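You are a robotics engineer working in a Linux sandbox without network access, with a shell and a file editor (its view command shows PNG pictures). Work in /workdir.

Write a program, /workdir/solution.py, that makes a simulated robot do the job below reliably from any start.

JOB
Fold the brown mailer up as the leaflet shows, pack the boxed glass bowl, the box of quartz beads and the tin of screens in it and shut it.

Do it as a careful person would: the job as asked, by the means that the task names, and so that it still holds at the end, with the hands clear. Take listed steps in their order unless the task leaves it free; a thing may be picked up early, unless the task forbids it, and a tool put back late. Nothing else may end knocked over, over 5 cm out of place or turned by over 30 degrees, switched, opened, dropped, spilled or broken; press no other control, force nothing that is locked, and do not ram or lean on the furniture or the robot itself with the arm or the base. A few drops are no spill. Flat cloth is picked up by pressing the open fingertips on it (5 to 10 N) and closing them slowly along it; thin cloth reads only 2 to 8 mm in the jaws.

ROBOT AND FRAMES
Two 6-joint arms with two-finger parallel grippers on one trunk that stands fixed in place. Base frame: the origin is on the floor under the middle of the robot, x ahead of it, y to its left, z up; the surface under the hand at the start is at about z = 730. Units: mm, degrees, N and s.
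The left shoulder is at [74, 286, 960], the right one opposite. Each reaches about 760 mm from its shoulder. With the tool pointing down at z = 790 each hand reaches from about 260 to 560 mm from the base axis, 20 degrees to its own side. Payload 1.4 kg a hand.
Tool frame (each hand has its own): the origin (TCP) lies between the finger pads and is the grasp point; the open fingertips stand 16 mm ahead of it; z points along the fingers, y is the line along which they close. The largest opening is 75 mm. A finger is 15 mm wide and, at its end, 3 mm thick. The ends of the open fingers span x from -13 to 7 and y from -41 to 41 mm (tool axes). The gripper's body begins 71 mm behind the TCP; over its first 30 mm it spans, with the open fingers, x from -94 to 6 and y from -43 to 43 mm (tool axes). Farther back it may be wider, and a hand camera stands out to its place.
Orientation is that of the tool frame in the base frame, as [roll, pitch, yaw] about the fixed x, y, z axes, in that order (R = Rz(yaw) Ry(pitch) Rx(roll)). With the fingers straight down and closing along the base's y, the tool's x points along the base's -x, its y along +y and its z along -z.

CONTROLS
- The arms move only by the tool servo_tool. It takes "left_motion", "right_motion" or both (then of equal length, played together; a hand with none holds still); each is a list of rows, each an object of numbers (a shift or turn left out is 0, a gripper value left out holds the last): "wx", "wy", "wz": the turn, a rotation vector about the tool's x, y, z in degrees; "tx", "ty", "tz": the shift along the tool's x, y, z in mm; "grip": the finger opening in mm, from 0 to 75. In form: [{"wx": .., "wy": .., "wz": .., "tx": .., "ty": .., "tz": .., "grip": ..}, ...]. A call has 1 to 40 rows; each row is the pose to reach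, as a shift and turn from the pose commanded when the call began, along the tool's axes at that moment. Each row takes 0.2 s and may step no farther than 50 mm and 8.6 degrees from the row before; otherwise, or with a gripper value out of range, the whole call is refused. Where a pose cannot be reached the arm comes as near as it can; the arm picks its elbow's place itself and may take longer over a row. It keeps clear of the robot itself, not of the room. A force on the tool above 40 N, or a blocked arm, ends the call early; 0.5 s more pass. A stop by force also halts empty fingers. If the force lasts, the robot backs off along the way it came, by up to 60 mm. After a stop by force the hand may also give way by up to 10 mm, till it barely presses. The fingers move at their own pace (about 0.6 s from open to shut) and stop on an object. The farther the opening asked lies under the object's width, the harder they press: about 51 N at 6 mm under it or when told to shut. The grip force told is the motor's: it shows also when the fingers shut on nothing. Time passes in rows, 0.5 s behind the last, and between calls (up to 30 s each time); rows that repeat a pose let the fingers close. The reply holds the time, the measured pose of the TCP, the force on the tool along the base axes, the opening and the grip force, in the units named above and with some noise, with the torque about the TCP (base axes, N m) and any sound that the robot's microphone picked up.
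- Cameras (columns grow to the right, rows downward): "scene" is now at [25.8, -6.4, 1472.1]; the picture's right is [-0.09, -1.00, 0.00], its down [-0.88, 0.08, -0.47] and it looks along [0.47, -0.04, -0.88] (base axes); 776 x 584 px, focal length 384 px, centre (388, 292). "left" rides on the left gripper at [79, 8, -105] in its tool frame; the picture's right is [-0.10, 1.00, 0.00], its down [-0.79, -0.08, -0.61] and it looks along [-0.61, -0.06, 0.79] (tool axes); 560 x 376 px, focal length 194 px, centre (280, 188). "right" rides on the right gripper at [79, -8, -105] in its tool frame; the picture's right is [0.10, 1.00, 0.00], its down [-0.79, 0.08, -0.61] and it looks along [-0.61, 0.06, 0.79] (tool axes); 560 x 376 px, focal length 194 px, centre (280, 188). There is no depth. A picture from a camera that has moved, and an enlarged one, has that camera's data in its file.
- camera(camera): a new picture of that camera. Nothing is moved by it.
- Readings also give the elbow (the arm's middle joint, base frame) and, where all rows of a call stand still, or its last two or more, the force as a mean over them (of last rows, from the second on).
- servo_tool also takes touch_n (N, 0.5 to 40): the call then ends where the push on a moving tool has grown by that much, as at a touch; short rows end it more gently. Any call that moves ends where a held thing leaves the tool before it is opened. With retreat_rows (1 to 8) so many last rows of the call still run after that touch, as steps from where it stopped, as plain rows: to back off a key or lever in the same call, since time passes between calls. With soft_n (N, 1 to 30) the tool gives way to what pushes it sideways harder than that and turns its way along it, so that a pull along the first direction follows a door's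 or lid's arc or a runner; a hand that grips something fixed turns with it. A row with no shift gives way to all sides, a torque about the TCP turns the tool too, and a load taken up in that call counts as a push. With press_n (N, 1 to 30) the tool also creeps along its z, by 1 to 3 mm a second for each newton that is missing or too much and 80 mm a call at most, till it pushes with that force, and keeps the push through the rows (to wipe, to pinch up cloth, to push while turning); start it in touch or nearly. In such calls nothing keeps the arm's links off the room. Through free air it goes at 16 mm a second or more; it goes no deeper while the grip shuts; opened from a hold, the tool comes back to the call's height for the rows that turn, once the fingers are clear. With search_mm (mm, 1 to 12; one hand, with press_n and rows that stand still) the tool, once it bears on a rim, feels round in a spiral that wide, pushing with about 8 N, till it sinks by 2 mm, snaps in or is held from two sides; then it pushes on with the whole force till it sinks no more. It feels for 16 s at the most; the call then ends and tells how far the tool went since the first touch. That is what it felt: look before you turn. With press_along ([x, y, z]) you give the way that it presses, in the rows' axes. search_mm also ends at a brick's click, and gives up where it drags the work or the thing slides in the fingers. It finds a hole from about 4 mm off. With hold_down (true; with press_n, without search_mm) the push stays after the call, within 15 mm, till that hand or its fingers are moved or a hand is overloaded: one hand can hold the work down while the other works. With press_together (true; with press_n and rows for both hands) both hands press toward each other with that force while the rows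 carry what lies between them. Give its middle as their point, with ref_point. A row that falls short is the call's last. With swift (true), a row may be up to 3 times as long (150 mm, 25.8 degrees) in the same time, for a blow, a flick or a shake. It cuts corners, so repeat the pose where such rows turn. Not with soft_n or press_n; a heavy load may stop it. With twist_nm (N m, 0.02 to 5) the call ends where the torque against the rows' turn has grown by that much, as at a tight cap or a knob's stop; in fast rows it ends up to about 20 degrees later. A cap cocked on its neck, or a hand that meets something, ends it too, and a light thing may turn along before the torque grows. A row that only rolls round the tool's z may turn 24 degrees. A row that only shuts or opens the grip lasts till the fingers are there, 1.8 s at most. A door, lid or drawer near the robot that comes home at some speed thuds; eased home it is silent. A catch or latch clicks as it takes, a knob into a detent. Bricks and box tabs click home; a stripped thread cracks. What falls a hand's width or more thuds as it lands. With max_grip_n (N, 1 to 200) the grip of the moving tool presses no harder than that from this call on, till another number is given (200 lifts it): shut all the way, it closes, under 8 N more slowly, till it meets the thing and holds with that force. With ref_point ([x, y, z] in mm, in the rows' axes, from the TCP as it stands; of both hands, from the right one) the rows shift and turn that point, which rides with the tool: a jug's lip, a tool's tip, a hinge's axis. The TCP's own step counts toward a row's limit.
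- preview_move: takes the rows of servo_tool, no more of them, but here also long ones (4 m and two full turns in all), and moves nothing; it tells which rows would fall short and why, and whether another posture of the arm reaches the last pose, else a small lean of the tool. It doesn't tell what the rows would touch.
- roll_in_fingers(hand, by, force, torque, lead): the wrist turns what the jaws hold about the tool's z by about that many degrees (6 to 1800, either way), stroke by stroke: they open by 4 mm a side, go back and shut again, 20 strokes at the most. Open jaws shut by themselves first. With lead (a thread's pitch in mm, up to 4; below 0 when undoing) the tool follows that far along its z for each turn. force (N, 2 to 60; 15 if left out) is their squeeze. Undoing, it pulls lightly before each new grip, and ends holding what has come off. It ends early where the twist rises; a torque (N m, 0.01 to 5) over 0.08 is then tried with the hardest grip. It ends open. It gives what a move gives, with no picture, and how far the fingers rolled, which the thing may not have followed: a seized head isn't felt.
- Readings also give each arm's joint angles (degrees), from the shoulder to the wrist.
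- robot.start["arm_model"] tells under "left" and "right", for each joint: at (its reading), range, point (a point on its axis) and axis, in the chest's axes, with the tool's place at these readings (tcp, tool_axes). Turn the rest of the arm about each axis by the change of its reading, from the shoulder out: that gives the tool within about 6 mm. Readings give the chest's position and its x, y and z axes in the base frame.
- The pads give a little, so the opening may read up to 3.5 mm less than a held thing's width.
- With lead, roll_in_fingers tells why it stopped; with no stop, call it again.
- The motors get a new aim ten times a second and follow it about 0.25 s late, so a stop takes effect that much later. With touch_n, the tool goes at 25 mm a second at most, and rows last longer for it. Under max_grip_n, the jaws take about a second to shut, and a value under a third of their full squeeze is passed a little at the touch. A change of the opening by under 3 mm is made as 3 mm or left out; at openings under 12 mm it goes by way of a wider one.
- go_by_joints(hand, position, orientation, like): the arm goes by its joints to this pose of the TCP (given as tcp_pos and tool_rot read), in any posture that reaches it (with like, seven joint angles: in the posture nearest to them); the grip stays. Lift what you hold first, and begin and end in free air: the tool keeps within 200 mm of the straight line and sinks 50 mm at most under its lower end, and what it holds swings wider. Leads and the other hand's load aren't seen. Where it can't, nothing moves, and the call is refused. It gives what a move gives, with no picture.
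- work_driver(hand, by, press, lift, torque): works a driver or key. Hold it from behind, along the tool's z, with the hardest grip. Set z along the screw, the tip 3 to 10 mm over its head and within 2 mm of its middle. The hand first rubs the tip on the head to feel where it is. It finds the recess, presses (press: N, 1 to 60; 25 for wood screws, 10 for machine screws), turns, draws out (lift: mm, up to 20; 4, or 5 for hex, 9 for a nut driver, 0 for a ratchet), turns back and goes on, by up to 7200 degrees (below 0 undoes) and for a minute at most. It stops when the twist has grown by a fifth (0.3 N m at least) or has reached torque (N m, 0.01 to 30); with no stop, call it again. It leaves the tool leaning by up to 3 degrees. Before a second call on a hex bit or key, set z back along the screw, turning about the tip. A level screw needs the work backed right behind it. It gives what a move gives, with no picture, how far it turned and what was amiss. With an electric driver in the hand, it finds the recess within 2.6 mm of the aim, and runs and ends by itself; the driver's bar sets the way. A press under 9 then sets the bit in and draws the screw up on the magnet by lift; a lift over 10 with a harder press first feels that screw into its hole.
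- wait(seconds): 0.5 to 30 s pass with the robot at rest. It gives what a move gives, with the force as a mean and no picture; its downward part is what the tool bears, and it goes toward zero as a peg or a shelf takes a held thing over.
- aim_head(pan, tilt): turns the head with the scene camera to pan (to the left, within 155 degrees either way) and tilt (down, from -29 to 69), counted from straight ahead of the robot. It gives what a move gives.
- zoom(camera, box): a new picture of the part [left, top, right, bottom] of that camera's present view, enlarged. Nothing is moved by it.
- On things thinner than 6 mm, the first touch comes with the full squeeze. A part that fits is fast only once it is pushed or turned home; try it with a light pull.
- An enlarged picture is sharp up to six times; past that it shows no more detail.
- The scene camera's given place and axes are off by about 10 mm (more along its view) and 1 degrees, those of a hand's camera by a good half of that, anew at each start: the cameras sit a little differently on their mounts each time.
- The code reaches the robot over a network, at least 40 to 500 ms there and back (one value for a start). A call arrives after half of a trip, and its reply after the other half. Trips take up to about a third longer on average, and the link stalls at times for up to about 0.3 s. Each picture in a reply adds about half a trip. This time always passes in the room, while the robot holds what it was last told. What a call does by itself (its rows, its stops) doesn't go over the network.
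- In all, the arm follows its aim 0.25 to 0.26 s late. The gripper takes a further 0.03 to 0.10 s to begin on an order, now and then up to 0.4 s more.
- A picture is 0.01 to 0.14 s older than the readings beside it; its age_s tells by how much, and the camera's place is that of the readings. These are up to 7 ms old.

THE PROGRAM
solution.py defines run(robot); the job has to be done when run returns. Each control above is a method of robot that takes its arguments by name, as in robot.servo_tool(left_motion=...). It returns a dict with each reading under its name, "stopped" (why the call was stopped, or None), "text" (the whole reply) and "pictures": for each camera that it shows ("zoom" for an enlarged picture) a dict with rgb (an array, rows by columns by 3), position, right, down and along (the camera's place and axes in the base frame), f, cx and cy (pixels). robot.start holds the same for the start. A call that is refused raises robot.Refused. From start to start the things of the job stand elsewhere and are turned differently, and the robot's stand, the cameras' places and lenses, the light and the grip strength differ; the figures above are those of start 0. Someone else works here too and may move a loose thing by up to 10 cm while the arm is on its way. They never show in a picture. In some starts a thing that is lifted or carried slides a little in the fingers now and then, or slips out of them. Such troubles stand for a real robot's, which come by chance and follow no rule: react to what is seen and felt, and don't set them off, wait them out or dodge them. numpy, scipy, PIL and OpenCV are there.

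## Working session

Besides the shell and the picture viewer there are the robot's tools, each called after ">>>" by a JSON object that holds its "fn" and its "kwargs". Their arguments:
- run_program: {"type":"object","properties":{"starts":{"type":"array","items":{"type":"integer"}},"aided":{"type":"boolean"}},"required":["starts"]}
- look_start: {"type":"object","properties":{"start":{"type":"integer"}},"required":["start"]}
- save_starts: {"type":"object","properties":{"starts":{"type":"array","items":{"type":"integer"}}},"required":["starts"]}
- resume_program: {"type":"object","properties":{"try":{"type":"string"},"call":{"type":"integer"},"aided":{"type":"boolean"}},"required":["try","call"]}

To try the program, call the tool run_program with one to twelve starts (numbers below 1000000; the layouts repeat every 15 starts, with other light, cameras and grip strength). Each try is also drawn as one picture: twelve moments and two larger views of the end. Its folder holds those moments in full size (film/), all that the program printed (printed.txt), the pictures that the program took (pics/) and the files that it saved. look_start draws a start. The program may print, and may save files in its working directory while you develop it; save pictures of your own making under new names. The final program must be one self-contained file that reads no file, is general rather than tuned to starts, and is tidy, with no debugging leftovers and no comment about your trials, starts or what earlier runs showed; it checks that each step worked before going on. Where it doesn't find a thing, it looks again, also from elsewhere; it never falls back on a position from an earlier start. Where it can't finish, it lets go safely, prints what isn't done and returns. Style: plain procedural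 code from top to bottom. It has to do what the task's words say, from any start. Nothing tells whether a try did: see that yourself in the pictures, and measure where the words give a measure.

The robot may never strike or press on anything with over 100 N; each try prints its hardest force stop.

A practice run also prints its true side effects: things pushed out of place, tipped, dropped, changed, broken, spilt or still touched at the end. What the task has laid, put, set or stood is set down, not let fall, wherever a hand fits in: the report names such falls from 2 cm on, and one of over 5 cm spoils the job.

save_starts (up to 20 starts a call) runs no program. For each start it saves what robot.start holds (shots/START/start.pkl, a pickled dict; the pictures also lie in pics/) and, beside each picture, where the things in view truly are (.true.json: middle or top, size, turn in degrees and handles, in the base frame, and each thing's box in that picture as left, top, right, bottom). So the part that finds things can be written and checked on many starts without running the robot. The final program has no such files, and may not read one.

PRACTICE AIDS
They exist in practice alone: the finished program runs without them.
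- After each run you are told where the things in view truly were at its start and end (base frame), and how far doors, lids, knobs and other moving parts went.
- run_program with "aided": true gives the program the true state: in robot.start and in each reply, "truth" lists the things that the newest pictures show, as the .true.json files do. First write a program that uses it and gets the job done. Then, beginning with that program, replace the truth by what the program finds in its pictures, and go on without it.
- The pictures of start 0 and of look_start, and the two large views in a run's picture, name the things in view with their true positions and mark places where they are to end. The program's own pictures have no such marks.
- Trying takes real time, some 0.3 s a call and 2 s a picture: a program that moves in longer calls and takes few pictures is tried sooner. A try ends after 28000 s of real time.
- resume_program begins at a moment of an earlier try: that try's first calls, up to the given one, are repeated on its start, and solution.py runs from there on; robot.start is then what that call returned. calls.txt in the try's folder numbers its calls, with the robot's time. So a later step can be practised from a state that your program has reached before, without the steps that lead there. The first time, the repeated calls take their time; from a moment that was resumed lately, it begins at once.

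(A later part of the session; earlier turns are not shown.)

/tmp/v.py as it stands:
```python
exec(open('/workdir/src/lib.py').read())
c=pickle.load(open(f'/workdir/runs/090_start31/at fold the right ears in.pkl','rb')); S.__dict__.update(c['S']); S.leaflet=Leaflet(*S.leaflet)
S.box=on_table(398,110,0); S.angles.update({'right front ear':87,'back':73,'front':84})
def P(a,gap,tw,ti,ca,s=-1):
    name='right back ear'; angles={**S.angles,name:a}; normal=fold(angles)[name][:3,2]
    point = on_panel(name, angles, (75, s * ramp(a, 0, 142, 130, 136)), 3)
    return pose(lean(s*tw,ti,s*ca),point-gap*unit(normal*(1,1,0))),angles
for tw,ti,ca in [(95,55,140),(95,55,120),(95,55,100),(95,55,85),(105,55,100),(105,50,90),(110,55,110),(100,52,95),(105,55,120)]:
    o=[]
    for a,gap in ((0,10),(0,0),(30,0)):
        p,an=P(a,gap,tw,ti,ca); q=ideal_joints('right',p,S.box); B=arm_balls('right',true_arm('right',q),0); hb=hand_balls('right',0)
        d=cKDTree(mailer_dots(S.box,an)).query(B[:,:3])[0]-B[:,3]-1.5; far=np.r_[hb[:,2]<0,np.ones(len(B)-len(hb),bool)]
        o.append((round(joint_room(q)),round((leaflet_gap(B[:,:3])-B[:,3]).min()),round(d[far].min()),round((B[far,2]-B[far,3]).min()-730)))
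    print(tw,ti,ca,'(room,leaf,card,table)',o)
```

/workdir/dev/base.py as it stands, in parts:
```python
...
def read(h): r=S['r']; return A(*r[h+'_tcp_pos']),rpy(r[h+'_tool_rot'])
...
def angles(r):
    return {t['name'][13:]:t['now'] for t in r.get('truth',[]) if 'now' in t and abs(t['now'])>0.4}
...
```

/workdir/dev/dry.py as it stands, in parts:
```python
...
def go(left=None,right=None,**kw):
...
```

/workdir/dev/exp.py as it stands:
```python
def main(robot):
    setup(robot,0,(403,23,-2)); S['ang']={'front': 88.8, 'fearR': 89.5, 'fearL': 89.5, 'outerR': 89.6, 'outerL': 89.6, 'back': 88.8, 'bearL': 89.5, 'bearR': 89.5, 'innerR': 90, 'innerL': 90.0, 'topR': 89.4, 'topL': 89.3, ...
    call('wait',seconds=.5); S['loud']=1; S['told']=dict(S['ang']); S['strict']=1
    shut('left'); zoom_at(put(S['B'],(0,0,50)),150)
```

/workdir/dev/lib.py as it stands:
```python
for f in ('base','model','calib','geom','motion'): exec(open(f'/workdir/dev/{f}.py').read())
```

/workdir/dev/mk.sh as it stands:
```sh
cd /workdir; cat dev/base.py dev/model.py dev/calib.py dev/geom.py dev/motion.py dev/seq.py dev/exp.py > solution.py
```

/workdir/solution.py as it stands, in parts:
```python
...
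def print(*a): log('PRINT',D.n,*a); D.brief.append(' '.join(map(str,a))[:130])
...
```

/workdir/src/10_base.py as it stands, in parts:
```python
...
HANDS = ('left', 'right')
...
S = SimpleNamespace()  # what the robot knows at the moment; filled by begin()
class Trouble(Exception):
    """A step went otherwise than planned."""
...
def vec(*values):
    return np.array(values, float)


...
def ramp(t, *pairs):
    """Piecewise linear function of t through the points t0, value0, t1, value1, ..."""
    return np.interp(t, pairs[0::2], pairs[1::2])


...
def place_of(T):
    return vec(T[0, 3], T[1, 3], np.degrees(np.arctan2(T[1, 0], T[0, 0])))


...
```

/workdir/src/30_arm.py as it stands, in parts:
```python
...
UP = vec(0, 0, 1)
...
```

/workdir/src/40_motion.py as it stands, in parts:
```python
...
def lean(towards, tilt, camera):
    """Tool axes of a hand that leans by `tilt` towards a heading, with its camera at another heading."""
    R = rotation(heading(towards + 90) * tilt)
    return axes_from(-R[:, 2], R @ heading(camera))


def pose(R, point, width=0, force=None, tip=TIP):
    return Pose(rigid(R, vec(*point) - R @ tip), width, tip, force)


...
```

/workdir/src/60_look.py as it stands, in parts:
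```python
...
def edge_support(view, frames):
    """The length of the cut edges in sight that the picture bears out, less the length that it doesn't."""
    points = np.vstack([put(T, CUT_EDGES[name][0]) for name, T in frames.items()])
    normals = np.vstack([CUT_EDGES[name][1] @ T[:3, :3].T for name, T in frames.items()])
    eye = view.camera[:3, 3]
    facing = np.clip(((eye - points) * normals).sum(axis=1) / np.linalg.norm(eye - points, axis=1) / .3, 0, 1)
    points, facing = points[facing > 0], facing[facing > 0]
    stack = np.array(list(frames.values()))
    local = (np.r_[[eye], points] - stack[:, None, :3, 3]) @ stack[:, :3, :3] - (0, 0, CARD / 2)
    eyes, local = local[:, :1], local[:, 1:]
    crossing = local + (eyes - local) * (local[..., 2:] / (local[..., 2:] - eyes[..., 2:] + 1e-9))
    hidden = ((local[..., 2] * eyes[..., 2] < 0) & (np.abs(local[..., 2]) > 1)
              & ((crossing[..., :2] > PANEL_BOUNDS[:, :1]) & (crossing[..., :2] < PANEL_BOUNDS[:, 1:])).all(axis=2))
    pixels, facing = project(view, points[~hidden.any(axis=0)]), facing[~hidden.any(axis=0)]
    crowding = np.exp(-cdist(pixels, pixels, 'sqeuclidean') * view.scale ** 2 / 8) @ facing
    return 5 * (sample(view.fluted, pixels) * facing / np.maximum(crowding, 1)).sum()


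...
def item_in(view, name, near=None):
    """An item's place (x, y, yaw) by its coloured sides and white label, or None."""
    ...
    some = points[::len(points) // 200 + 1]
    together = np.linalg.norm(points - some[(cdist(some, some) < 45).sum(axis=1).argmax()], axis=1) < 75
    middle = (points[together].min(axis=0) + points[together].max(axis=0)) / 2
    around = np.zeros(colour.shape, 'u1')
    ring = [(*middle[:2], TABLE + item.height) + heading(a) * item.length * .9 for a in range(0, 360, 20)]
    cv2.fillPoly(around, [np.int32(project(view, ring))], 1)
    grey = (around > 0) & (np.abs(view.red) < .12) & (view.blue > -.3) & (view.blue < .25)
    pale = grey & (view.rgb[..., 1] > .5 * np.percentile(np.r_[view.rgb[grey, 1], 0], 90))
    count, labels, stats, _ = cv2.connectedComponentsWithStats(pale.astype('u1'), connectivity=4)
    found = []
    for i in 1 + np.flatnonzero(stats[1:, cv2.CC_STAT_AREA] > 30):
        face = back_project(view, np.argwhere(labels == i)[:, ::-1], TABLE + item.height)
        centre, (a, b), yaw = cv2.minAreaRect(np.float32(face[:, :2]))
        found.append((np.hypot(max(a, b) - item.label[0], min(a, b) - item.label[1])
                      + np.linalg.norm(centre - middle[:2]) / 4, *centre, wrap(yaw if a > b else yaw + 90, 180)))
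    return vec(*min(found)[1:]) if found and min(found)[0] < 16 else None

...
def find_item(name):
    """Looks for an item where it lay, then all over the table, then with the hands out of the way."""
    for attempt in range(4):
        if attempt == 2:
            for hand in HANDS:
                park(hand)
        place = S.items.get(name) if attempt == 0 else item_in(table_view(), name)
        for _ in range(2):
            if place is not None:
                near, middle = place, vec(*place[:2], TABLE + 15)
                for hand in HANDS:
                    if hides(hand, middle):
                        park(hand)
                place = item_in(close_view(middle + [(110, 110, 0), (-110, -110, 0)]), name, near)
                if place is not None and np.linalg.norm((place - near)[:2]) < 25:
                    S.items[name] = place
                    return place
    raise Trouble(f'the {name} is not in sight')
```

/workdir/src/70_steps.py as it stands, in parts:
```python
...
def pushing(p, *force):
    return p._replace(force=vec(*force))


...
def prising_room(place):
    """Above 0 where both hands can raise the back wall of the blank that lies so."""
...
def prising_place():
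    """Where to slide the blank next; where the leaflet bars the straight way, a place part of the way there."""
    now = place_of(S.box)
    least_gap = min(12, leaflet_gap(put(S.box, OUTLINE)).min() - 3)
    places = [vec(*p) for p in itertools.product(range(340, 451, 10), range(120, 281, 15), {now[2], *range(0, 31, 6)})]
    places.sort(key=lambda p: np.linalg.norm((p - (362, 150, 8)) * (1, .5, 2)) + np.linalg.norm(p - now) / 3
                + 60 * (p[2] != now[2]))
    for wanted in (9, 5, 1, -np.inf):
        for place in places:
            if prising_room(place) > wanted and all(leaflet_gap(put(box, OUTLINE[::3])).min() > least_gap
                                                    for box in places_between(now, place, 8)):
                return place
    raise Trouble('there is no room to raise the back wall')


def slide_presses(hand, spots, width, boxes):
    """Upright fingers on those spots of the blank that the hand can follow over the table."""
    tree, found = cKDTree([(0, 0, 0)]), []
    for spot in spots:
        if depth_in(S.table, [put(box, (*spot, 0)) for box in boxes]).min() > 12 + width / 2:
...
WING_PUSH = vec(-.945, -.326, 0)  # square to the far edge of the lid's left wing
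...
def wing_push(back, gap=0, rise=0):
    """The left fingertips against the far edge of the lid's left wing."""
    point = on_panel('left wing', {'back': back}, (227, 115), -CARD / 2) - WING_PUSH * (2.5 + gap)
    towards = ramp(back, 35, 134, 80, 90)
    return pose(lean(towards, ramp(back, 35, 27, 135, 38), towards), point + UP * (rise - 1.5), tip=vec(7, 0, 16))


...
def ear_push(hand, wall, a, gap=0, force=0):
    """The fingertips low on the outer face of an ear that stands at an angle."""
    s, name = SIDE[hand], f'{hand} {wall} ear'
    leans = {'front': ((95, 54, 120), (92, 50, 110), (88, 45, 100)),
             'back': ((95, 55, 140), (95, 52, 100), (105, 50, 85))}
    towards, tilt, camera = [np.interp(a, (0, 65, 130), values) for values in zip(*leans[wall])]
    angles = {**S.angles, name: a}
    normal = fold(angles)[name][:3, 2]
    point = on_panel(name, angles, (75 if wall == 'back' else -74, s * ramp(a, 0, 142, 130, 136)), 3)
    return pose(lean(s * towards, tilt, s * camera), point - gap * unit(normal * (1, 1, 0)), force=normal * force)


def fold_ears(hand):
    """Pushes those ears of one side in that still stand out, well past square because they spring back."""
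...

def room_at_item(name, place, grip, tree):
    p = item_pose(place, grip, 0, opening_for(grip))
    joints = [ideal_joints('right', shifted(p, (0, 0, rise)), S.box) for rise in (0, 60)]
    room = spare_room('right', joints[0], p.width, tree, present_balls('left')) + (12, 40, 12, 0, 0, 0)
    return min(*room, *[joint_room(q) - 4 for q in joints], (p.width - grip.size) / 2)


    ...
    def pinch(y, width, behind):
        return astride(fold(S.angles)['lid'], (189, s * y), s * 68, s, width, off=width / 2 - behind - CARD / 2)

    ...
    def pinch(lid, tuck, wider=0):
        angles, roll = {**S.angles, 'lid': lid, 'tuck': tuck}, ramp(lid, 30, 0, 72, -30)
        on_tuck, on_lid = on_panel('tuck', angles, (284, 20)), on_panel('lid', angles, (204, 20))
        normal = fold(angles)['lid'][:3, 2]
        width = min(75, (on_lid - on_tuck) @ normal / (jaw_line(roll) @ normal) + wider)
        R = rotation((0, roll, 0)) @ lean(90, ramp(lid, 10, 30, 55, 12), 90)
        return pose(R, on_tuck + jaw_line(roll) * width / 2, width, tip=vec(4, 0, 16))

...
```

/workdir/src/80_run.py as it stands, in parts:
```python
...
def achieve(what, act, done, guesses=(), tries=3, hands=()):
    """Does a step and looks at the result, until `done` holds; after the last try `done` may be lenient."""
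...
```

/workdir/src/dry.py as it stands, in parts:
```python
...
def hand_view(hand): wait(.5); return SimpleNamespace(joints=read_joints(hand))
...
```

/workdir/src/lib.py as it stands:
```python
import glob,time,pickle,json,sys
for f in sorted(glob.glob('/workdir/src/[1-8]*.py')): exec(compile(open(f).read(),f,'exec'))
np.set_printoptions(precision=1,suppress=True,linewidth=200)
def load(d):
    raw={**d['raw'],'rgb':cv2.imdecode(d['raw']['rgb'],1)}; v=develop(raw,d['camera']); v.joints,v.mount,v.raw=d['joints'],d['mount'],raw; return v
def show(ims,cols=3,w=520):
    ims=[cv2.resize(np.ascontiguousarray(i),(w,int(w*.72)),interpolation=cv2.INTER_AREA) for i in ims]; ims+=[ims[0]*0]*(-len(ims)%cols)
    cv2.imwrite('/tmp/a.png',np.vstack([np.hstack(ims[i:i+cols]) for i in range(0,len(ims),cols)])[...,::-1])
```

```bash
cd /workdir; sed -i 's/^for tw,ti,ca in .*/for tw,ti,ca in [(95,55,140),(100,54,128),(100,52,125),(102,52,125),(104,52,128),(104,50,124),(100,50,120)]:/' /tmp/v.py; python3 /tmp/v.py
```

```text
95 55 140 (room,leaf,card,table) [(37, -25, 4, 12), (37, -16, -1, 12), (38, 6, 3, 19)]
100 54 128 (room,leaf,card,table) [(41, 1, 3, 5), (41, 9, -3, 5), (42, 31, 1, 12)]
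100 52 125 (room,leaf,card,table) [(43, 5, 1, 10), (43, 13, -3, 10), (44, 31, 0, 17)]
102 52 125 (room,leaf,card,table) [(44, 7, 1, 9), (45, 13, -3, 9), (46, 31, -1, 16)]
104 52 128 (room,leaf,card,table) [(46, 8, 1, 10), (46, 14, -3, 10), (47, 32, -1, 16)]
104 50 124 (room,leaf,card,table) [(47, 8, -1, 14), (48, 14, -3, 14), (49, 32, -3, 21)]
100 50 120 (room,leaf,card,table) [(45, 6, -1, 14), (45, 13, -3, 14), (46, 31, -3, 21)]
```

```bash
cd /workdir; python3 - <<'E'
def sub(p,a,b):
    s=open(p).read(); assert s.count(a)==1,(p,a,s.count(a)); open(p,'w').write(s.replace(a,b))
sub('src/70_steps.py',"'back': ((95, 55, 140),","'back': ((100, 53, 127),")
E
sh src/mk.sh; awk 'length>120{print FILENAME":"FNR": "$0}' src/[1-8]*.py; python3 -m pyflakes solution.py 2>&1 | head; python3 - <<'E'
import ast,re
s=open('/workdir/solution.py').read(); t=ast.parse(s)
names=[n.name for n in t.body if isinstance(n,(ast.FunctionDef,ast.ClassDef))]+[x.id for n in t.body if isinstance(n,ast.Assign) for y in n.targets for x in ast.walk(y) if isinstance(x,ast.Name)]
print('unused',[n for n in names if len(re.findall(r'\b'+n+r'\b',s))<2], len(s.split('\n')))
for f in ast.walk(t):
    if isinstance(f,ast.FunctionDef):
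        st={x.id for x in ast.walk(f) if isinstance(x,ast.Name) and isinstance(x.ctx,ast.Store)}|{a.arg for a in f.args.args}; ld={x.id for x in ast.walk(f) if isinstance(x,ast.Name) and isinstance(x.ctx,ast.Load)}
        if st-ld-{'_'}: print(f.name,st-ld-{'_'})
E
cat src/mk.sh
```

```text
src/70_steps.py:243:         return pushing(wing_push(a, 0, -15), *WING_PUSH * ramp(a, 30, 6, 60, 3, 135, 1.3) - UP * ramp(a, 90, 0, 135, 1.3))
src/70_steps.py:285:         return pose(lean(-118, 34, -85), under_edge + (on_face - under_edge) * ramp(a, 90, 0, 120, 1), tip=vec(7, 0, 16))
src/70_steps.py:651:     go('left', *[pushing(pinch(a, b, ramp(b, 50, 12, 110, 0)), 0, 0, ramp(a, 24, -5, 45, -3)) for a, b in stops], step=5)
src/80_run.py:71:         achieve('slide the blank within reach', slide_blank, lambda last: prising_room(place_of(S.box)) > -4 * last, tries=6)
src/80_run.py:93:         achieve(f'fold the {hand} ears in', lambda: fold_ears(hand), lambda last: min(map(S.angles.get, ears)) > 66 - 8 * last,
python3.13: No module named pyflakes
unused ['run'] 1954
item_in {'count'}
room_at_item {'name'}
#!/bin/sh
# mk.sh dev -> with dev hooks; mk.sh -> final program
cd /workdir/src
if [ "$1" = dev ]; then cat [1-8]*.py 9*.py > ../solution.py; else cat [1-8]*.py | python3 -c "import sys; print(sys.stdin.read().rstrip())" > ../solution.py; fi
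python3 -m py_compile ../solution.py
```

```bash
cd /workdir; python3 - <<'E'
def sub(p,a,b,n=1):
    s=open(p).read(); assert s.count(a)==n,(p,a,s.count(a)); open(p,'w').write(s.replace(a,b))
sub('src/70_steps.py',"""        return pushing(wing_push(a, 0, -15), *WING_PUSH * ramp(a, 30, 6, 60, 3, 135, 1.3) - UP * ramp(a, 90, 0, 135, 1.3))
""","""        force = WING_PUSH * ramp(a, 30, 6, 60, 3, 135, 1.3) - UP * ramp(a, 90, 0, 135, 1.3)
        return pushing(wing_push(a, 0, -15), *force)
""")
sub('src/70_steps.py',"""        return pose(lean(-118, 34, -85), under_edge + (on_face - under_edge) * ramp(a, 90, 0, 120, 1), tip=vec(7, 0, 16))
""","""        point = under_edge + (on_face - under_edge) * ramp(a, 90, 0, 120, 1)
        return pose(lean(-118, 34, -85), point, tip=vec(7, 0, 16))
""")
sub('src/70_steps.py',"""    go('left', *[pushing(pinch(a, b, ramp(b, 50, 12, 110, 0)), 0, 0, ramp(a, 24, -5, 45, -3)) for a, b in stops], step=5)
""","""    go('left', *[pushing(pinch(a, b, ramp(b, 50, 12, 110, 0)), 0, 0, ramp(a, 24, -5, 45, -3))
                 for a, b in stops], step=5)
""")
sub('src/80_run.py',"""        achieve('slide the blank within reach', slide_blank, lambda last: prising_room(place_of(S.box)) > -4 * last, tries=6)
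""","""        achieve('slide the blank within reach', slide_blank,
                lambda last: prising_room(place_of(S.box)) > (-4 if last else 0), tries=6)
""")
sub('src/80_run.py',"""        achieve(f'fold the {hand} ears in', lambda: fold_ears(hand), lambda last: min(map(S.angles.get, ears)) > 66 - 8 * last,
""","""        achieve(f'fold the {hand} ears in', lambda: fold_ears(hand),
                lambda last: min(map(S.angles.get, ears)) > (58 if last else 66),
""")
sub('src/60_look.py',"count, labels, stats, _ = cv2.connectedComponentsWithStats(pale","_, labels, stats, _ = cv2.connectedComponentsWithStats(pale")
sub('src/70_steps.py',"def room_at_item(name, place, grip, tree):","def room_at_item(place, grip, tree):")
sub('src/70_steps.py',"room_at_item(name, ","room_at_item(",2)
sub('src/60_look.py','''"""Looks for an item where it lay, then all over the table, then with the hands out of the way."""''','''"""Looks for an item where it lay, all over the table, with the hands out of the way, and from the hands."""''')
sub('src/60_look.py',"""                    return place
    raise Trouble(f'the {name} is not in sight')""","""                    return place
    for move, hand in itertools.product((park, stand_by), HANDS[::-1]):
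        move(hand)
        place = item_in(hand_view(hand), name)
        if place is not None:
            S.items[name] = place
            return place
    raise Trouble(f'the {name} is not in sight')""")
sub('src/60_look.py','''"""The length of the cut edges in sight that the picture bears out, less the length that it doesn't."""''','''"""How much of the cut edges in sight the picture bears out; edges that overlap in it share their support."""''')
E
sh src/mk.sh; awk 'length>120{print FILENAME":"FNR": "$0}' src/[1-8]*.py
export OMP_NUM_THREADS=1 OPENBLAS_NUM_THREADS=1; (python3 src/dry.py 0 1 2 3 4 5 6 7 > /tmp/d0 2>&1 & python3 src/dry.py 8 9 10 11 12 13 14 > /tmp/d1 2>&1; wait); cat /tmp/d0 /tmp/d1 | grep -v "folded, packed" | cut -c1-230 | tr -s ' '
```

```text
== layout 0
 move the mailer: 26s cpu 0 [415. 10. 0.]
 1109s 359 calls cpu 22 pick_up box:leaf=8; set_aside/put_down box:leaf=8; slide_blank box:leaf=8; fold_ears gap=2
== layout 1
 move the mailer: 23s cpu 0 [400. 115. -4.]
 move the mailer: 25s cpu 0 [405. 10. -4.]
 1156s 381 calls cpu 23 raise_back_wall/hold_down r:body=16; fold_ears gap=1; fold_ears r:leaf=15; fold_tuck r:body=6
== layout 2
 move the mailer: 25s cpu 0 [415. 10. 0.]
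 1184s 388 calls cpu 24 fold_ears gap=2
== layout 3
 move the mailer: 24s cpu 0 [415. 10. 0.]
 1186s 391 calls cpu 26 fold_ears gap=1
== layout 4
 move the mailer: 26s cpu 0 [415. 10. 0.]
 1215s 396 calls cpu 33 pick_up box:leaf=7; set_aside/put_down box:leaf=7; slide_blank box:leaf=7; fold_ears gap=2
== layout 5
 move the mailer: 25s cpu 0 [415. 10. 0.]
 1109s 359 calls cpu 23 fold_ears gap=2
== layout 6
 move the mailer: 26s cpu 0 [415. 10. 0.]
 1140s 374 calls cpu 22 fold_ears gap=2
== layout 7
 move the mailer: 25s cpu 0 [415. 10. 0.]
 1177s 388 calls cpu 30 fold_ears gap=2
== layout 8
 move the mailer: 26s cpu 0 [415. 10. 0.]
 1120s 362 calls cpu 30 fold_ears gap=2
== layout 9
 move the mailer: 26s cpu 1 [415. 10. 0.]
 1166s 377 calls cpu 32 fold_ears gap=2
== layout 10
 move the mailer: 25s cpu 0 [415. 10. 0.]
 1120s 366 calls cpu 25 fold_ears gap=2
== layout 11
 move the mailer: 26s cpu 0 [415. 10. 0.]
 1153s 377 calls cpu 32 fold_ears gap=2
== layout 12
 move the mailer: 26s cpu 0 [415. 10. 0.]
 1209s 403 calls cpu 37 fold_ears gap=2
== layout 13
 move the mailer: 26s cpu 0 [415. 10. 0.]
 1131s 367 calls cpu 23 fold_ears gap=2
== layout 14
 move the mailer: 26s cpu 0 [415. 10. 0.]
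 1098s 355 calls cpu 23 fold_ears gap=2
```

```bash
cd /workdir; sh src/mk.sh; grep -c "DEV ONLY\|pickle\|truth" solution.py; wc -l solution.py; cp solution.py src/final_091.txt
```

```text
0
1964 solution.py
```

>>> {"fn": "run_program", "kwargs": {"starts": [37,38,42,45,46,47,48,49,50,54,58,59], "aided": false}}

```text
start 37: the program ran to its end; ended at 1292 s after 484 calls; force stops 0; side effects: none; picture: runs/091_start37/film.png
truly, at the start (base frame, mm): brown mailer middle [342.0, 346.0, 731.0], turned -92.0 degrees; boxed glass bowl middle [380.0, -43.0, 742.0], turned 94.0 degrees; brown mailer inside top [346.0, 346.0, 733.0], turned -92.0 degrees; box of quartz beads middle [278.0, -40.0, 739.0], turned 155.0 degrees; tin of screens middle [475.0, -157.0, 739.0], turned 156.0 degrees; brown mailer back wall middle [435.0, 343.0, 731.0], turned to -0.0 degrees (shut 90.0, open 0.0); brown mailer front wall middle [249.0, 350.0, 731.0], turned to 0.0 degrees (shut 90.0, open 0.0); brown mailer right outer wall middle [337.0, 216.0, 731.0], turned to 0.0 degrees (shut 90.0, open 0.0); brown mailer right back ear middle [429.0, 220.0, 731.0], turned to 0.0 degrees (shut 90.0, open 0.0); brown mailer right front ear middle [245.0, 227.0, 731.0], turned to -0.0 degrees (shut 90.0, open 0.0); brown mailer right wall top middle [335.0, 181.0, 731.0], turned to 0.0 degrees (shut 90.0, open 0.0); brown mailer left outer wall middle [347.0, 476.0, 731.0], turned to 0.0 degrees (shut 90.0, open 0.0); brown mailer left back ear middle [438.0, 465.0, 731.0], turned to 0.0 degrees (shut 90.0, open 0.0); brown mailer left front ear middle [255.0, 472.0, 731.0], turned to -0.0 degrees (shut 90.0, open 0.0); brown mailer right inner wall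 middle [334.0, 147.0, 731.0], turned to 0.0 degrees (shut 90.0, open 0.0); brown mailer lid middle [526.0, 339.0, 731.0], turned to -0.0 degrees (shut 90.0, open 0.0)
truly, at the end (base frame, mm): brown mailer middle [408.0, 21.0, 731.0], turned -88.0 degrees; brown mailer right wall top middle [411.0, -75.0, 795.0], turned to 86.2 degrees (shut 90.0, open 0.0); brown mailer left wall top middle [405.0, 116.0, 795.0], turned to 88.2 degrees (shut 90.0, open 0.0); brown mailer right outer wall middle [411.0, -78.0, 763.0], turned to 89.6 degrees (shut 90.0, open 0.0); brown mailer right front ear middle [376.0, -75.0, 762.0], turned to 89.5 degrees (shut 90.0, open 0.0); brown mailer left outer wall middle [405.0, 119.0, 763.0], turned to 89.6 degrees (shut 90.0, open 0.0); brown mailer right inner wall middle [411.0, -71.0, 764.0], turned to 93.1 degrees (shut 90.0, open 0.0); brown mailer right lid wing middle [411.0, -66.0, 769.0], turned to 91.0 degrees (shut 90.0, open 0.0); brown mailer left front ear middle [371.0, 115.0, 762.0], turned to 89.5 degrees (shut 90.0, open 0.0); brown mailer left inner wall middle [405.0, 112.0, 764.0], turned to 91.2 degrees (shut 90.0, open 0.0); brown mailer left lid wing middle [406.0, 107.0, 769.0], turned to 91.1 degrees (shut 90.0, open 0.0); brown mailer lid middle [408.0, 21.0, 792.0], turned to 91.0 degrees (shut 90.0, open 0.0); brown mailer front wall middle [346.0, 19.0, 763.0], turned to 89.2 degrees (shut 90.0, open 0.0); brown mailer tuck flap middle [349.0, 19.0, 762.0], turned to 88.6 degrees (shut 90.0, open 0.0); mailer leaflet middle [637.0, -119.0, 863.0], turned -87.0 degrees; brown mailer back wall middle [469.0, 22.0, 763.0], turned to 91.2 degrees (shut 90.0, open 0.0)
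truly, parts that move: brown mailer back wall turns from 90 (shut) to 0 (open) degrees: -0 at the start, -0 to 131.3 on the way, 91.2 at the end; brown mailer front wall turns from 90 (shut) to 0 (open) degrees: 0 at the start, 0 to 148.5 on the way, 89.2 at the end; brown mailer right outer wall turns from 90 (shut) to 0 (open) degrees: 0 at the start, -0.1 to 90.3 on the way, 89.6 at the end; brown mailer right back ear turns from 90 (shut) to 0 (open) degrees: 0 at the start, 0 to 145.3 on the way, 89.6 at the end; brown mailer right front ear turns from 90 (shut) to 0 (open) degrees: -0 at the start, -34.5 to 151.4 on the way, 89.5 at the end; brown mailer right wall top turns from 90 (shut) to 0 (open) degrees: 0 at the start, -0.2 to 98.3 on the way, 86.2 at the end; brown mailer left outer wall turns from 90 (shut) to 0 (open) degrees: 0 at the start, 0 to 90.4 on the way, 89.6 at the end; brown mailer left back ear turns from 90 (shut) to 0 (open) degrees: 0 at the start, 0 to 138.9 on the way, 89.6 at the end
The mailer is folded, packed and shut.

start 38: the program ran to its end; ended at 1162 s after 443 calls; force stops 0; side effects: none; picture: runs/091_start38/film.png
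truly, at the start (base frame, mm): brown mailer middle [403.0, 42.0, 731.0], turned -68.0 degrees; boxed glass bowl middle [374.0, -232.0, 742.0], turned -81.0 degrees; brown mailer inside top [406.0, 44.0, 733.0], turned -68.0 degrees; box of quartz beads middle [449.0, -290.0, 739.0], turned -67.0 degrees; tin of screens middle [455.0, -393.0, 739.0], turned -169.0 degrees; brown mailer front wall middle [317.0, 7.0, 731.0], turned to 0.0 degrees (shut 90.0, open 0.0); brown mailer left front ear middle [272.0, 121.0, 731.0], turned to -0.0 degrees (shut 90.0, open 0.0); brown mailer left outer wall middle [354.0, 163.0, 731.0], turned to 0.0 degrees (shut 90.0, open 0.0); brown mailer right front ear middle [363.0, -106.0, 731.0], turned to -0.0 degrees (shut 90.0, open 0.0); brown mailer left wall top middle [341.0, 195.0, 731.0], turned to 0.0 degrees (shut 90.0, open 0.0); brown mailer left inner wall middle [328.0, 227.0, 731.0], turned to 0.0 degrees (shut 90.0, open 0.0); brown mailer right inner wall middle [477.0, -143.0, 731.0], turned to 0.0 degrees (shut 90.0, open 0.0); brown mailer right outer wall middle [451.0, -78.0, 731.0], turned to 0.0 degrees (shut 90.0, open 0.0); brown mailer back wall middle [489.0, 77.0, 731.0], turned to -0.0 degrees (shut 90.0, open 0.0); brown mailer right wall top middle [464.0, -111.0, 731.0], turned to 0.0 degrees (shut 90.0, open 0.0); brown mailer left back ear middle [442.0, 190.0, 731.0], turned to 0.0 degrees (shut 90.0, open 0.0)
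truly, at the end (base frame, mm): brown mailer middle [396.0, 11.0, 731.0], turned -90.0 degrees; brown mailer left wall top middle [396.0, 106.0, 795.0], turned to 89.3 degrees (shut 90.0, open 0.0); brown mailer right wall top middle [395.0, -84.0, 795.0], turned to 86.2 degrees (shut 90.0, open 0.0); brown mailer left outer wall middle [396.0, 110.0, 763.0], turned to 89.6 degrees (shut 90.0, open 0.0); brown mailer right outer wall middle [395.0, -87.0, 763.0], turned to 89.6 degrees (shut 90.0, open 0.0); brown mailer right front ear middle [361.0, -84.0, 762.0], turned to 89.5 degrees (shut 90.0, open 0.0); brown mailer left front ear middle [362.0, 106.0, 762.0], turned to 89.5 degrees (shut 90.0, open 0.0); brown mailer left inner wall middle [396.0, 103.0, 764.0], turned to 90.0 degrees (shut 90.0, open 0.0); brown mailer left lid wing middle [396.0, 98.0, 769.0], turned to 91.1 degrees (shut 90.0, open 0.0); brown mailer right inner wall middle [395.0, -80.0, 764.0], turned to 93.2 degrees (shut 90.0, open 0.0); brown mailer right lid wing middle [396.0, -75.0, 769.0], turned to 92.6 degrees (shut 90.0, open 0.0); brown mailer lid middle [396.0, 11.0, 792.0], turned to 91.1 degrees (shut 90.0, open 0.0); brown mailer front wall middle [334.0, 11.0, 763.0], turned to 89.2 degrees (shut 90.0, open 0.0); brown mailer tuck flap middle [337.0, 11.0, 762.0], turned to 88.5 degrees (shut 90.0, open 0.0); brown mailer back wall middle [457.0, 11.0, 763.0], turned to 91.1 degrees (shut 90.0, open 0.0); mailer leaflet middle [661.0, -333.0, 863.0], turned -88.0 degrees
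truly, parts that move: brown mailer front wall turns from 90 (shut) to 0 (open) degrees: 0 at the start, 0 to 148.9 on the way, 89.2 at the end; brown mailer left front ear turns from 90 (shut) to 0 (open) degrees: -0 at the start, -36.4 to 150.1 on the way, 89.5 at the end; brown mailer left outer wall turns from 90 (shut) to 0 (open) degrees: 0 at the start, 0 to 90.2 on the way, 89.6 at the end; brown mailer right front ear turns from 90 (shut) to 0 (open) degrees: -0 at the start, -36.4 to 150.1 on the way, 89.5 at the end; brown mailer left wall top turns from 90 (shut) to 0 (open) degrees: 0 at the start, -1.2 to 99.1 on the way, 89.3 at the end; brown mailer left inner wall turns from 90 (shut) to 0 (open) degrees: 0 at the start, -1.1 to 110.6 on the way, 90 at the end; brown mailer right inner wall turns from 90 (shut) to 0 (open) degrees: 0 at the start, 0 to 109.5 on the way, 93.2 at the end; brown mailer right outer wall turns from 90 (shut) to 0 (open) degrees: 0 at the start, -0.1 to 90.3 on the way, 89.6 at the end
The mailer is folded, packed and shut.

start 42: the program ran to its end; ended at 1280 s after 495 calls; force stops 0; side effects: none; picture: runs/091_start42/film.png
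truly, at the start (base frame, mm): brown mailer middle [398.0, 228.0, 731.0], turned -90.0 degrees; boxed glass bowl middle [428.0, -71.0, 742.0], turned 102.0 degrees; brown mailer inside top [402.0, 228.0, 733.0], turned -90.0 degrees; box of quartz beads middle [275.0, -102.0, 739.0], turned -177.0 degrees; tin of screens middle [429.0, -168.0, 739.0], turned -132.0 degrees; brown mailer front wall middle [305.0, 228.0, 731.0], turned to 0.0 degrees (shut 90.0, open 0.0); brown mailer left outer wall middle [398.0, 358.0, 731.0], turned to 0.0 degrees (shut 90.0, open 0.0); brown mailer back wall middle [491.0, 228.0, 731.0], turned to -0.0 degrees (shut 90.0, open 0.0); brown mailer left front ear middle [307.0, 350.0, 731.0], turned to -0.0 degrees (shut 90.0, open 0.0); brown mailer left wall top middle [398.0, 393.0, 731.0], turned to 0.0 degrees (shut 90.0, open 0.0); brown mailer left back ear middle [490.0, 350.0, 731.0], turned to 0.0 degrees (shut 90.0, open 0.0); brown mailer right outer wall middle [398.0, 98.0, 731.0], turned to 0.0 degrees (shut 90.0, open 0.0); brown mailer right front ear middle [306.0, 106.0, 731.0], turned to -0.0 degrees (shut 90.0, open 0.0); brown mailer left inner wall middle [398.0, 427.0, 731.0], turned to 0.0 degrees (shut 90.0, open 0.0); brown mailer right back ear middle [490.0, 105.0, 731.0], turned to 0.0 degrees (shut 90.0, open 0.0); brown mailer right wall top middle [398.0, 63.0, 731.0], turned to 0.0 degrees (shut 90.0, open 0.0)
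truly, at the end (base frame, mm): brown mailer middle [404.0, 17.0, 731.0], turned -89.0 degrees; brown mailer right wall top middle [405.0, -78.0, 795.0], turned to 87.4 degrees (shut 90.0, open 0.0); brown mailer left wall top middle [403.0, 112.0, 795.0], turned to 89.1 degrees (shut 90.0, open 0.0); brown mailer right outer wall middle [406.0, -81.0, 763.0], turned to 89.6 degrees (shut 90.0, open 0.0); brown mailer right front ear middle [371.0, -78.0, 762.0], turned to 89.5 degrees (shut 90.0, open 0.0); brown mailer left outer wall middle [402.0, 116.0, 763.0], turned to 89.6 degrees (shut 90.0, open 0.0); brown mailer right inner wall middle [405.0, -74.0, 764.0], turned to 91.9 degrees (shut 90.0, open 0.0); brown mailer right lid wing middle [406.0, -69.0, 769.0], turned to 91.0 degrees (shut 90.0, open 0.0); brown mailer left lid wing middle [403.0, 104.0, 769.0], turned to 90.9 degrees (shut 90.0, open 0.0); brown mailer left inner wall middle [403.0, 109.0, 764.0], turned to 90.3 degrees (shut 90.0, open 0.0); brown mailer left front ear middle [368.0, 112.0, 762.0], turned to 89.5 degrees (shut 90.0, open 0.0); brown mailer lid middle [405.0, 17.0, 792.0], turned to 91.3 degrees (shut 90.0, open 0.0); mailer leaflet middle [639.0, -184.0, 863.0], turned -90.0 degrees; brown mailer front wall middle [342.0, 16.0, 763.0], turned to 89.3 degrees (shut 90.0, open 0.0); brown mailer tuck flap middle [345.0, 16.0, 762.0], turned to 88.3 degrees (shut 90.0, open 0.0); brown mailer back wall middle [465.0, 18.0, 763.0], turned to 90.9 degrees (shut 90.0, open 0.0)
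truly, parts that move: brown mailer front wall turns from 90 (shut) to 0 (open) degrees: 0 at the start, 0 to 147.1 on the way, 89.3 at the end; brown mailer left outer wall turns from 90 (shut) to 0 (open) degrees: 0 at the start, 0 to 90.3 on the way, 89.6 at the end; brown mailer back wall turns from 90 (shut) to 0 (open) degrees: -0 at the start, -0 to 132.6 on the way, 90.9 at the end; brown mailer left front ear turns from 90 (shut) to 0 (open) degrees: -0 at the start, -28.1 to 146.8 on the way, 89.5 at the end; brown mailer left wall top turns from 90 (shut) to 0 (open) degrees: 0 at the start, -1.5 to 99.4 on the way, 89.1 at the end; brown mailer left back ear turns from 90 (shut) to 0 (open) degrees: 0 at the start, 0 to 139.8 on the way, 89.6 at the end; brown mailer right outer wall turns from 90 (shut) to 0 (open) degrees: 0 at the start, 0 to 90.4 on the way, 89.6 at the end; brown mailer right front ear turns from 90 (shut) to 0 (open) degrees: -0 at the start, -28.1 to 154 on the way, 89.5 at the end
The mailer is folded, packed and shut.

start 45: the program ran to its end; ended at 1062 s after 439 calls; force stops 0; side effects: none; picture: runs/091_start45/film.png
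truly, at the start (base frame, mm): brown mailer middle [441.0, 68.0, 731.0], turned -83.0 degrees; boxed glass bowl middle [322.0, -175.0, 742.0], turned 13.0 degrees; brown mailer inside top [445.0, 68.0, 733.0], turned -83.0 degrees; box of quartz beads middle [299.0, -296.0, 739.0], turned -43.0 degrees; tin of screens middle [421.0, -313.0, 739.0], turned -63.0 degrees; brown mailer front wall middle [349.0, 57.0, 731.0], turned to 0.0 degrees (shut 90.0, open 0.0); brown mailer right front ear middle [364.0, -65.0, 731.0], turned to -0.0 degrees (shut 90.0, open 0.0); brown mailer left front ear middle [336.0, 178.0, 731.0], turned to -0.0 degrees (shut 90.0, open 0.0); brown mailer right inner wall middle [464.0, -130.0, 731.0], turned to 0.0 degrees (shut 90.0, open 0.0); brown mailer right wall top middle [460.0, -96.0, 731.0], turned to 0.0 degrees (shut 90.0, open 0.0); brown mailer right outer wall middle [456.0, -62.0, 731.0], turned to 0.0 degrees (shut 90.0, open 0.0); brown mailer left outer wall middle [426.0, 197.0, 731.0], turned to 0.0 degrees (shut 90.0, open 0.0); brown mailer left wall top middle [422.0, 231.0, 731.0], turned to 0.0 degrees (shut 90.0, open 0.0); brown mailer back wall middle [534.0, 78.0, 731.0], turned to -0.0 degrees (shut 90.0, open 0.0); mailer leaflet middle [649.0, -285.0, 863.0], turned -90.0 degrees; brown mailer left inner wall middle [418.0, 265.0, 731.0], turned to 0.0 degrees (shut 90.0, open 0.0)
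truly, at the end (base frame, mm): brown mailer middle [402.0, 13.0, 731.0], turned -88.0 degrees; brown mailer left wall top middle [399.0, 108.0, 795.0], turned to 89.7 degrees (shut 90.0, open 0.0); brown mailer right wall top middle [405.0, -83.0, 795.0], turned to 86.4 degrees (shut 90.0, open 0.0); brown mailer left outer wall middle [399.0, 111.0, 763.0], turned to 89.6 degrees (shut 90.0, open 0.0); brown mailer right outer wall middle [405.0, -86.0, 763.0], turned to 89.6 degrees (shut 90.0, open 0.0); brown mailer left front ear middle [364.0, 107.0, 762.0], turned to 89.5 degrees (shut 90.0, open 0.0); brown mailer left lid wing middle [399.0, 99.0, 769.0], turned to 90.9 degrees (shut 90.0, open 0.0); brown mailer left inner wall middle [399.0, 104.0, 764.0], turned to 89.7 degrees (shut 90.0, open 0.0); brown mailer right front ear middle [371.0, -84.0, 762.0], turned to 89.5 degrees (shut 90.0, open 0.0); brown mailer right inner wall middle [405.0, -79.0, 764.0], turned to 93.0 degrees (shut 90.0, open 0.0); brown mailer right lid wing middle [405.0, -74.0, 769.0], turned to 90.9 degrees (shut 90.0, open 0.0); brown mailer lid middle [402.0, 13.0, 792.0], turned to 91.0 degrees (shut 90.0, open 0.0); brown mailer front wall middle [340.0, 11.0, 763.0], turned to 89.2 degrees (shut 90.0, open 0.0); brown mailer tuck flap middle [343.0, 11.0, 762.0], turned to 88.6 degrees (shut 90.0, open 0.0); mailer leaflet middle [649.0, -285.0, 863.0], turned -90.0 degrees; brown mailer back wall middle [463.0, 15.0, 763.0], turned to 91.2 degrees (shut 90.0, open 0.0)
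truly, parts that move: brown mailer front wall turns from 90 (shut) to 0 (open) degrees: 0 at the start, 0 to 147.1 on the way, 89.2 at the end; brown mailer right front ear turns from 90 (shut) to 0 (open) degrees: -0 at the start, -28.4 to 147.9 on the way, 89.5 at the end; brown mailer left front ear turns from 90 (shut) to 0 (open) degrees: -0 at the start, -28.4 to 148.9 on the way, 89.5 at the end; brown mailer right inner wall turns from 90 (shut) to 0 (open) degrees: 0 at the start, -0.1 to 111.2 on the way, 93 at the end; brown mailer right wall top turns from 90 (shut) to 0 (open) degrees: 0 at the start, 0 to 98.8 on the way, 86.4 at the end; brown mailer right outer wall turns from 90 (shut) to 0 (open) degrees: 0 at the start, 0 to 90.3 on the way, 89.6 at the end; brown mailer left outer wall turns from 90 (shut) to 0 (open) degrees: 0 at the start, 0 to 90 on the way, 89.6 at the end; brown mailer left wall top turns from 90 (shut) to 0 (open) degrees: 0 at the start, -0.2 to 98.8 on the way, 89.7 at the end
The mailer is folded, packed and shut.

start 46: the program ran to its end; ended at 1147 s after 486 calls; force stops 0; side effects: none; picture: runs/091_start46/film.png
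truly, at the start (base frame, mm): brown mailer middle [407.0, 173.0, 731.0], turned -86.0 degrees; boxed glass bowl middle [403.0, -142.0, 742.0], turned -22.0 degrees; brown mailer inside top [411.0, 173.0, 733.0], turned -86.0 degrees; box of quartz beads middle [305.0, -279.0, 739.0], turned -134.0 degrees; tin of screens middle [254.0, -45.0, 739.0], turned -123.0 degrees; brown mailer right inner wall middle [422.0, -26.0, 731.0], turned to 0.0 degrees (shut 90.0, open 0.0); brown mailer right wall top middle [419.0, 8.0, 731.0], turned to 0.0 degrees (shut 90.0, open 0.0); brown mailer right front ear middle [324.0, 44.0, 731.0], turned to -0.0 degrees (shut 90.0, open 0.0); brown mailer front wall middle [314.0, 166.0, 731.0], turned to 0.0 degrees (shut 90.0, open 0.0); brown mailer right outer wall middle [417.0, 43.0, 731.0], turned to 0.0 degrees (shut 90.0, open 0.0); brown mailer left front ear middle [307.0, 288.0, 731.0], turned to -0.0 degrees (shut 90.0, open 0.0); brown mailer left outer wall middle [397.0, 302.0, 731.0], turned to 0.0 degrees (shut 90.0, open 0.0); brown mailer right back ear middle [507.0, 57.0, 731.0], turned to 0.0 degrees (shut 90.0, open 0.0); mailer leaflet middle [580.0, -273.0, 863.0], turned -88.0 degrees; brown mailer left wall top middle [395.0, 337.0, 731.0], turned to 0.0 degrees (shut 90.0, open 0.0); brown mailer back wall middle [500.0, 179.0, 731.0], turned to -0.0 degrees (shut 90.0, open 0.0)
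truly, at the end (base frame, mm): brown mailer middle [411.0, 12.0, 731.0], turned -92.0 degrees; brown mailer right wall top middle [408.0, -83.0, 795.0], turned to 86.8 degrees (shut 90.0, open 0.0); brown mailer left wall top middle [414.0, 107.0, 795.0], turned to 90.2 degrees (shut 90.0, open 0.0); brown mailer right outer wall middle [408.0, -86.0, 763.0], turned to 89.6 degrees (shut 90.0, open 0.0); brown mailer right front ear middle [373.0, -82.0, 762.0], turned to 89.5 degrees (shut 90.0, open 0.0); brown mailer left outer wall middle [414.0, 111.0, 763.0], turned to 89.6 degrees (shut 90.0, open 0.0); brown mailer right inner wall middle [408.0, -79.0, 764.0], turned to 92.5 degrees (shut 90.0, open 0.0); brown mailer right lid wing middle [408.0, -74.0, 769.0], turned to 91.1 degrees (shut 90.0, open 0.0); brown mailer left front ear middle [380.0, 108.0, 762.0], turned to 89.5 degrees (shut 90.0, open 0.0); brown mailer left inner wall middle [414.0, 104.0, 763.0], turned to 89.1 degrees (shut 90.0, open 0.0); brown mailer left lid wing middle [414.0, 99.0, 769.0], turned to 91.3 degrees (shut 90.0, open 0.0); mailer leaflet middle [581.0, -273.0, 863.0], turned -88.0 degrees; brown mailer lid middle [411.0, 12.0, 792.0], turned to 91.0 degrees (shut 90.0, open 0.0); brown mailer front wall middle [349.0, 14.0, 763.0], turned to 89.2 degrees (shut 90.0, open 0.0); brown mailer tuck flap middle [352.0, 14.0, 762.0], turned to 88.6 degrees (shut 90.0, open 0.0); brown mailer back wall middle [472.0, 10.0, 763.0], turned to 91.2 degrees (shut 90.0, open 0.0)
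truly, parts that move: brown mailer right inner wall turns from 90 (shut) to 0 (open) degrees: 0 at the start, -0.1 to 112.4 on the way, 92.5 at the end; brown mailer right wall top turns from 90 (shut) to 0 (open) degrees: 0 at the start, -0.2 to 99 on the way, 86.8 at the end; brown mailer right front ear turns from 90 (shut) to 0 (open) degrees: -0 at the start, -25.8 to 146.9 on the way, 89.5 at the end; brown mailer front wall turns from 90 (shut) to 0 (open) degrees: 0 at the start, 0 to 145.6 on the way, 89.2 at the end; brown mailer right outer wall turns from 90 (shut) to 0 (open) degrees: 0 at the start, 0 to 90.3 on the way, 89.6 at the end; brown mailer left front ear turns from 90 (shut) to 0 (open) degrees: -0 at the start, -25.8 to 149 on the way, 89.5 at the end; brown mailer left outer wall turns from 90 (shut) to 0 (open) degrees: 0 at the start, 0 to 90 on the way, 89.6 at the end; brown mailer right back ear turns from 90 (shut) to 0 (open) degrees: 0 at the start, 0 to 146.8 on the way, 89.6 at the end
The mailer is folded, packed and shut.

start 47: the program ran to its end; ended at 1143 s after 477 calls; force stops 0; side effects: none; picture: runs/091_start47/film.png
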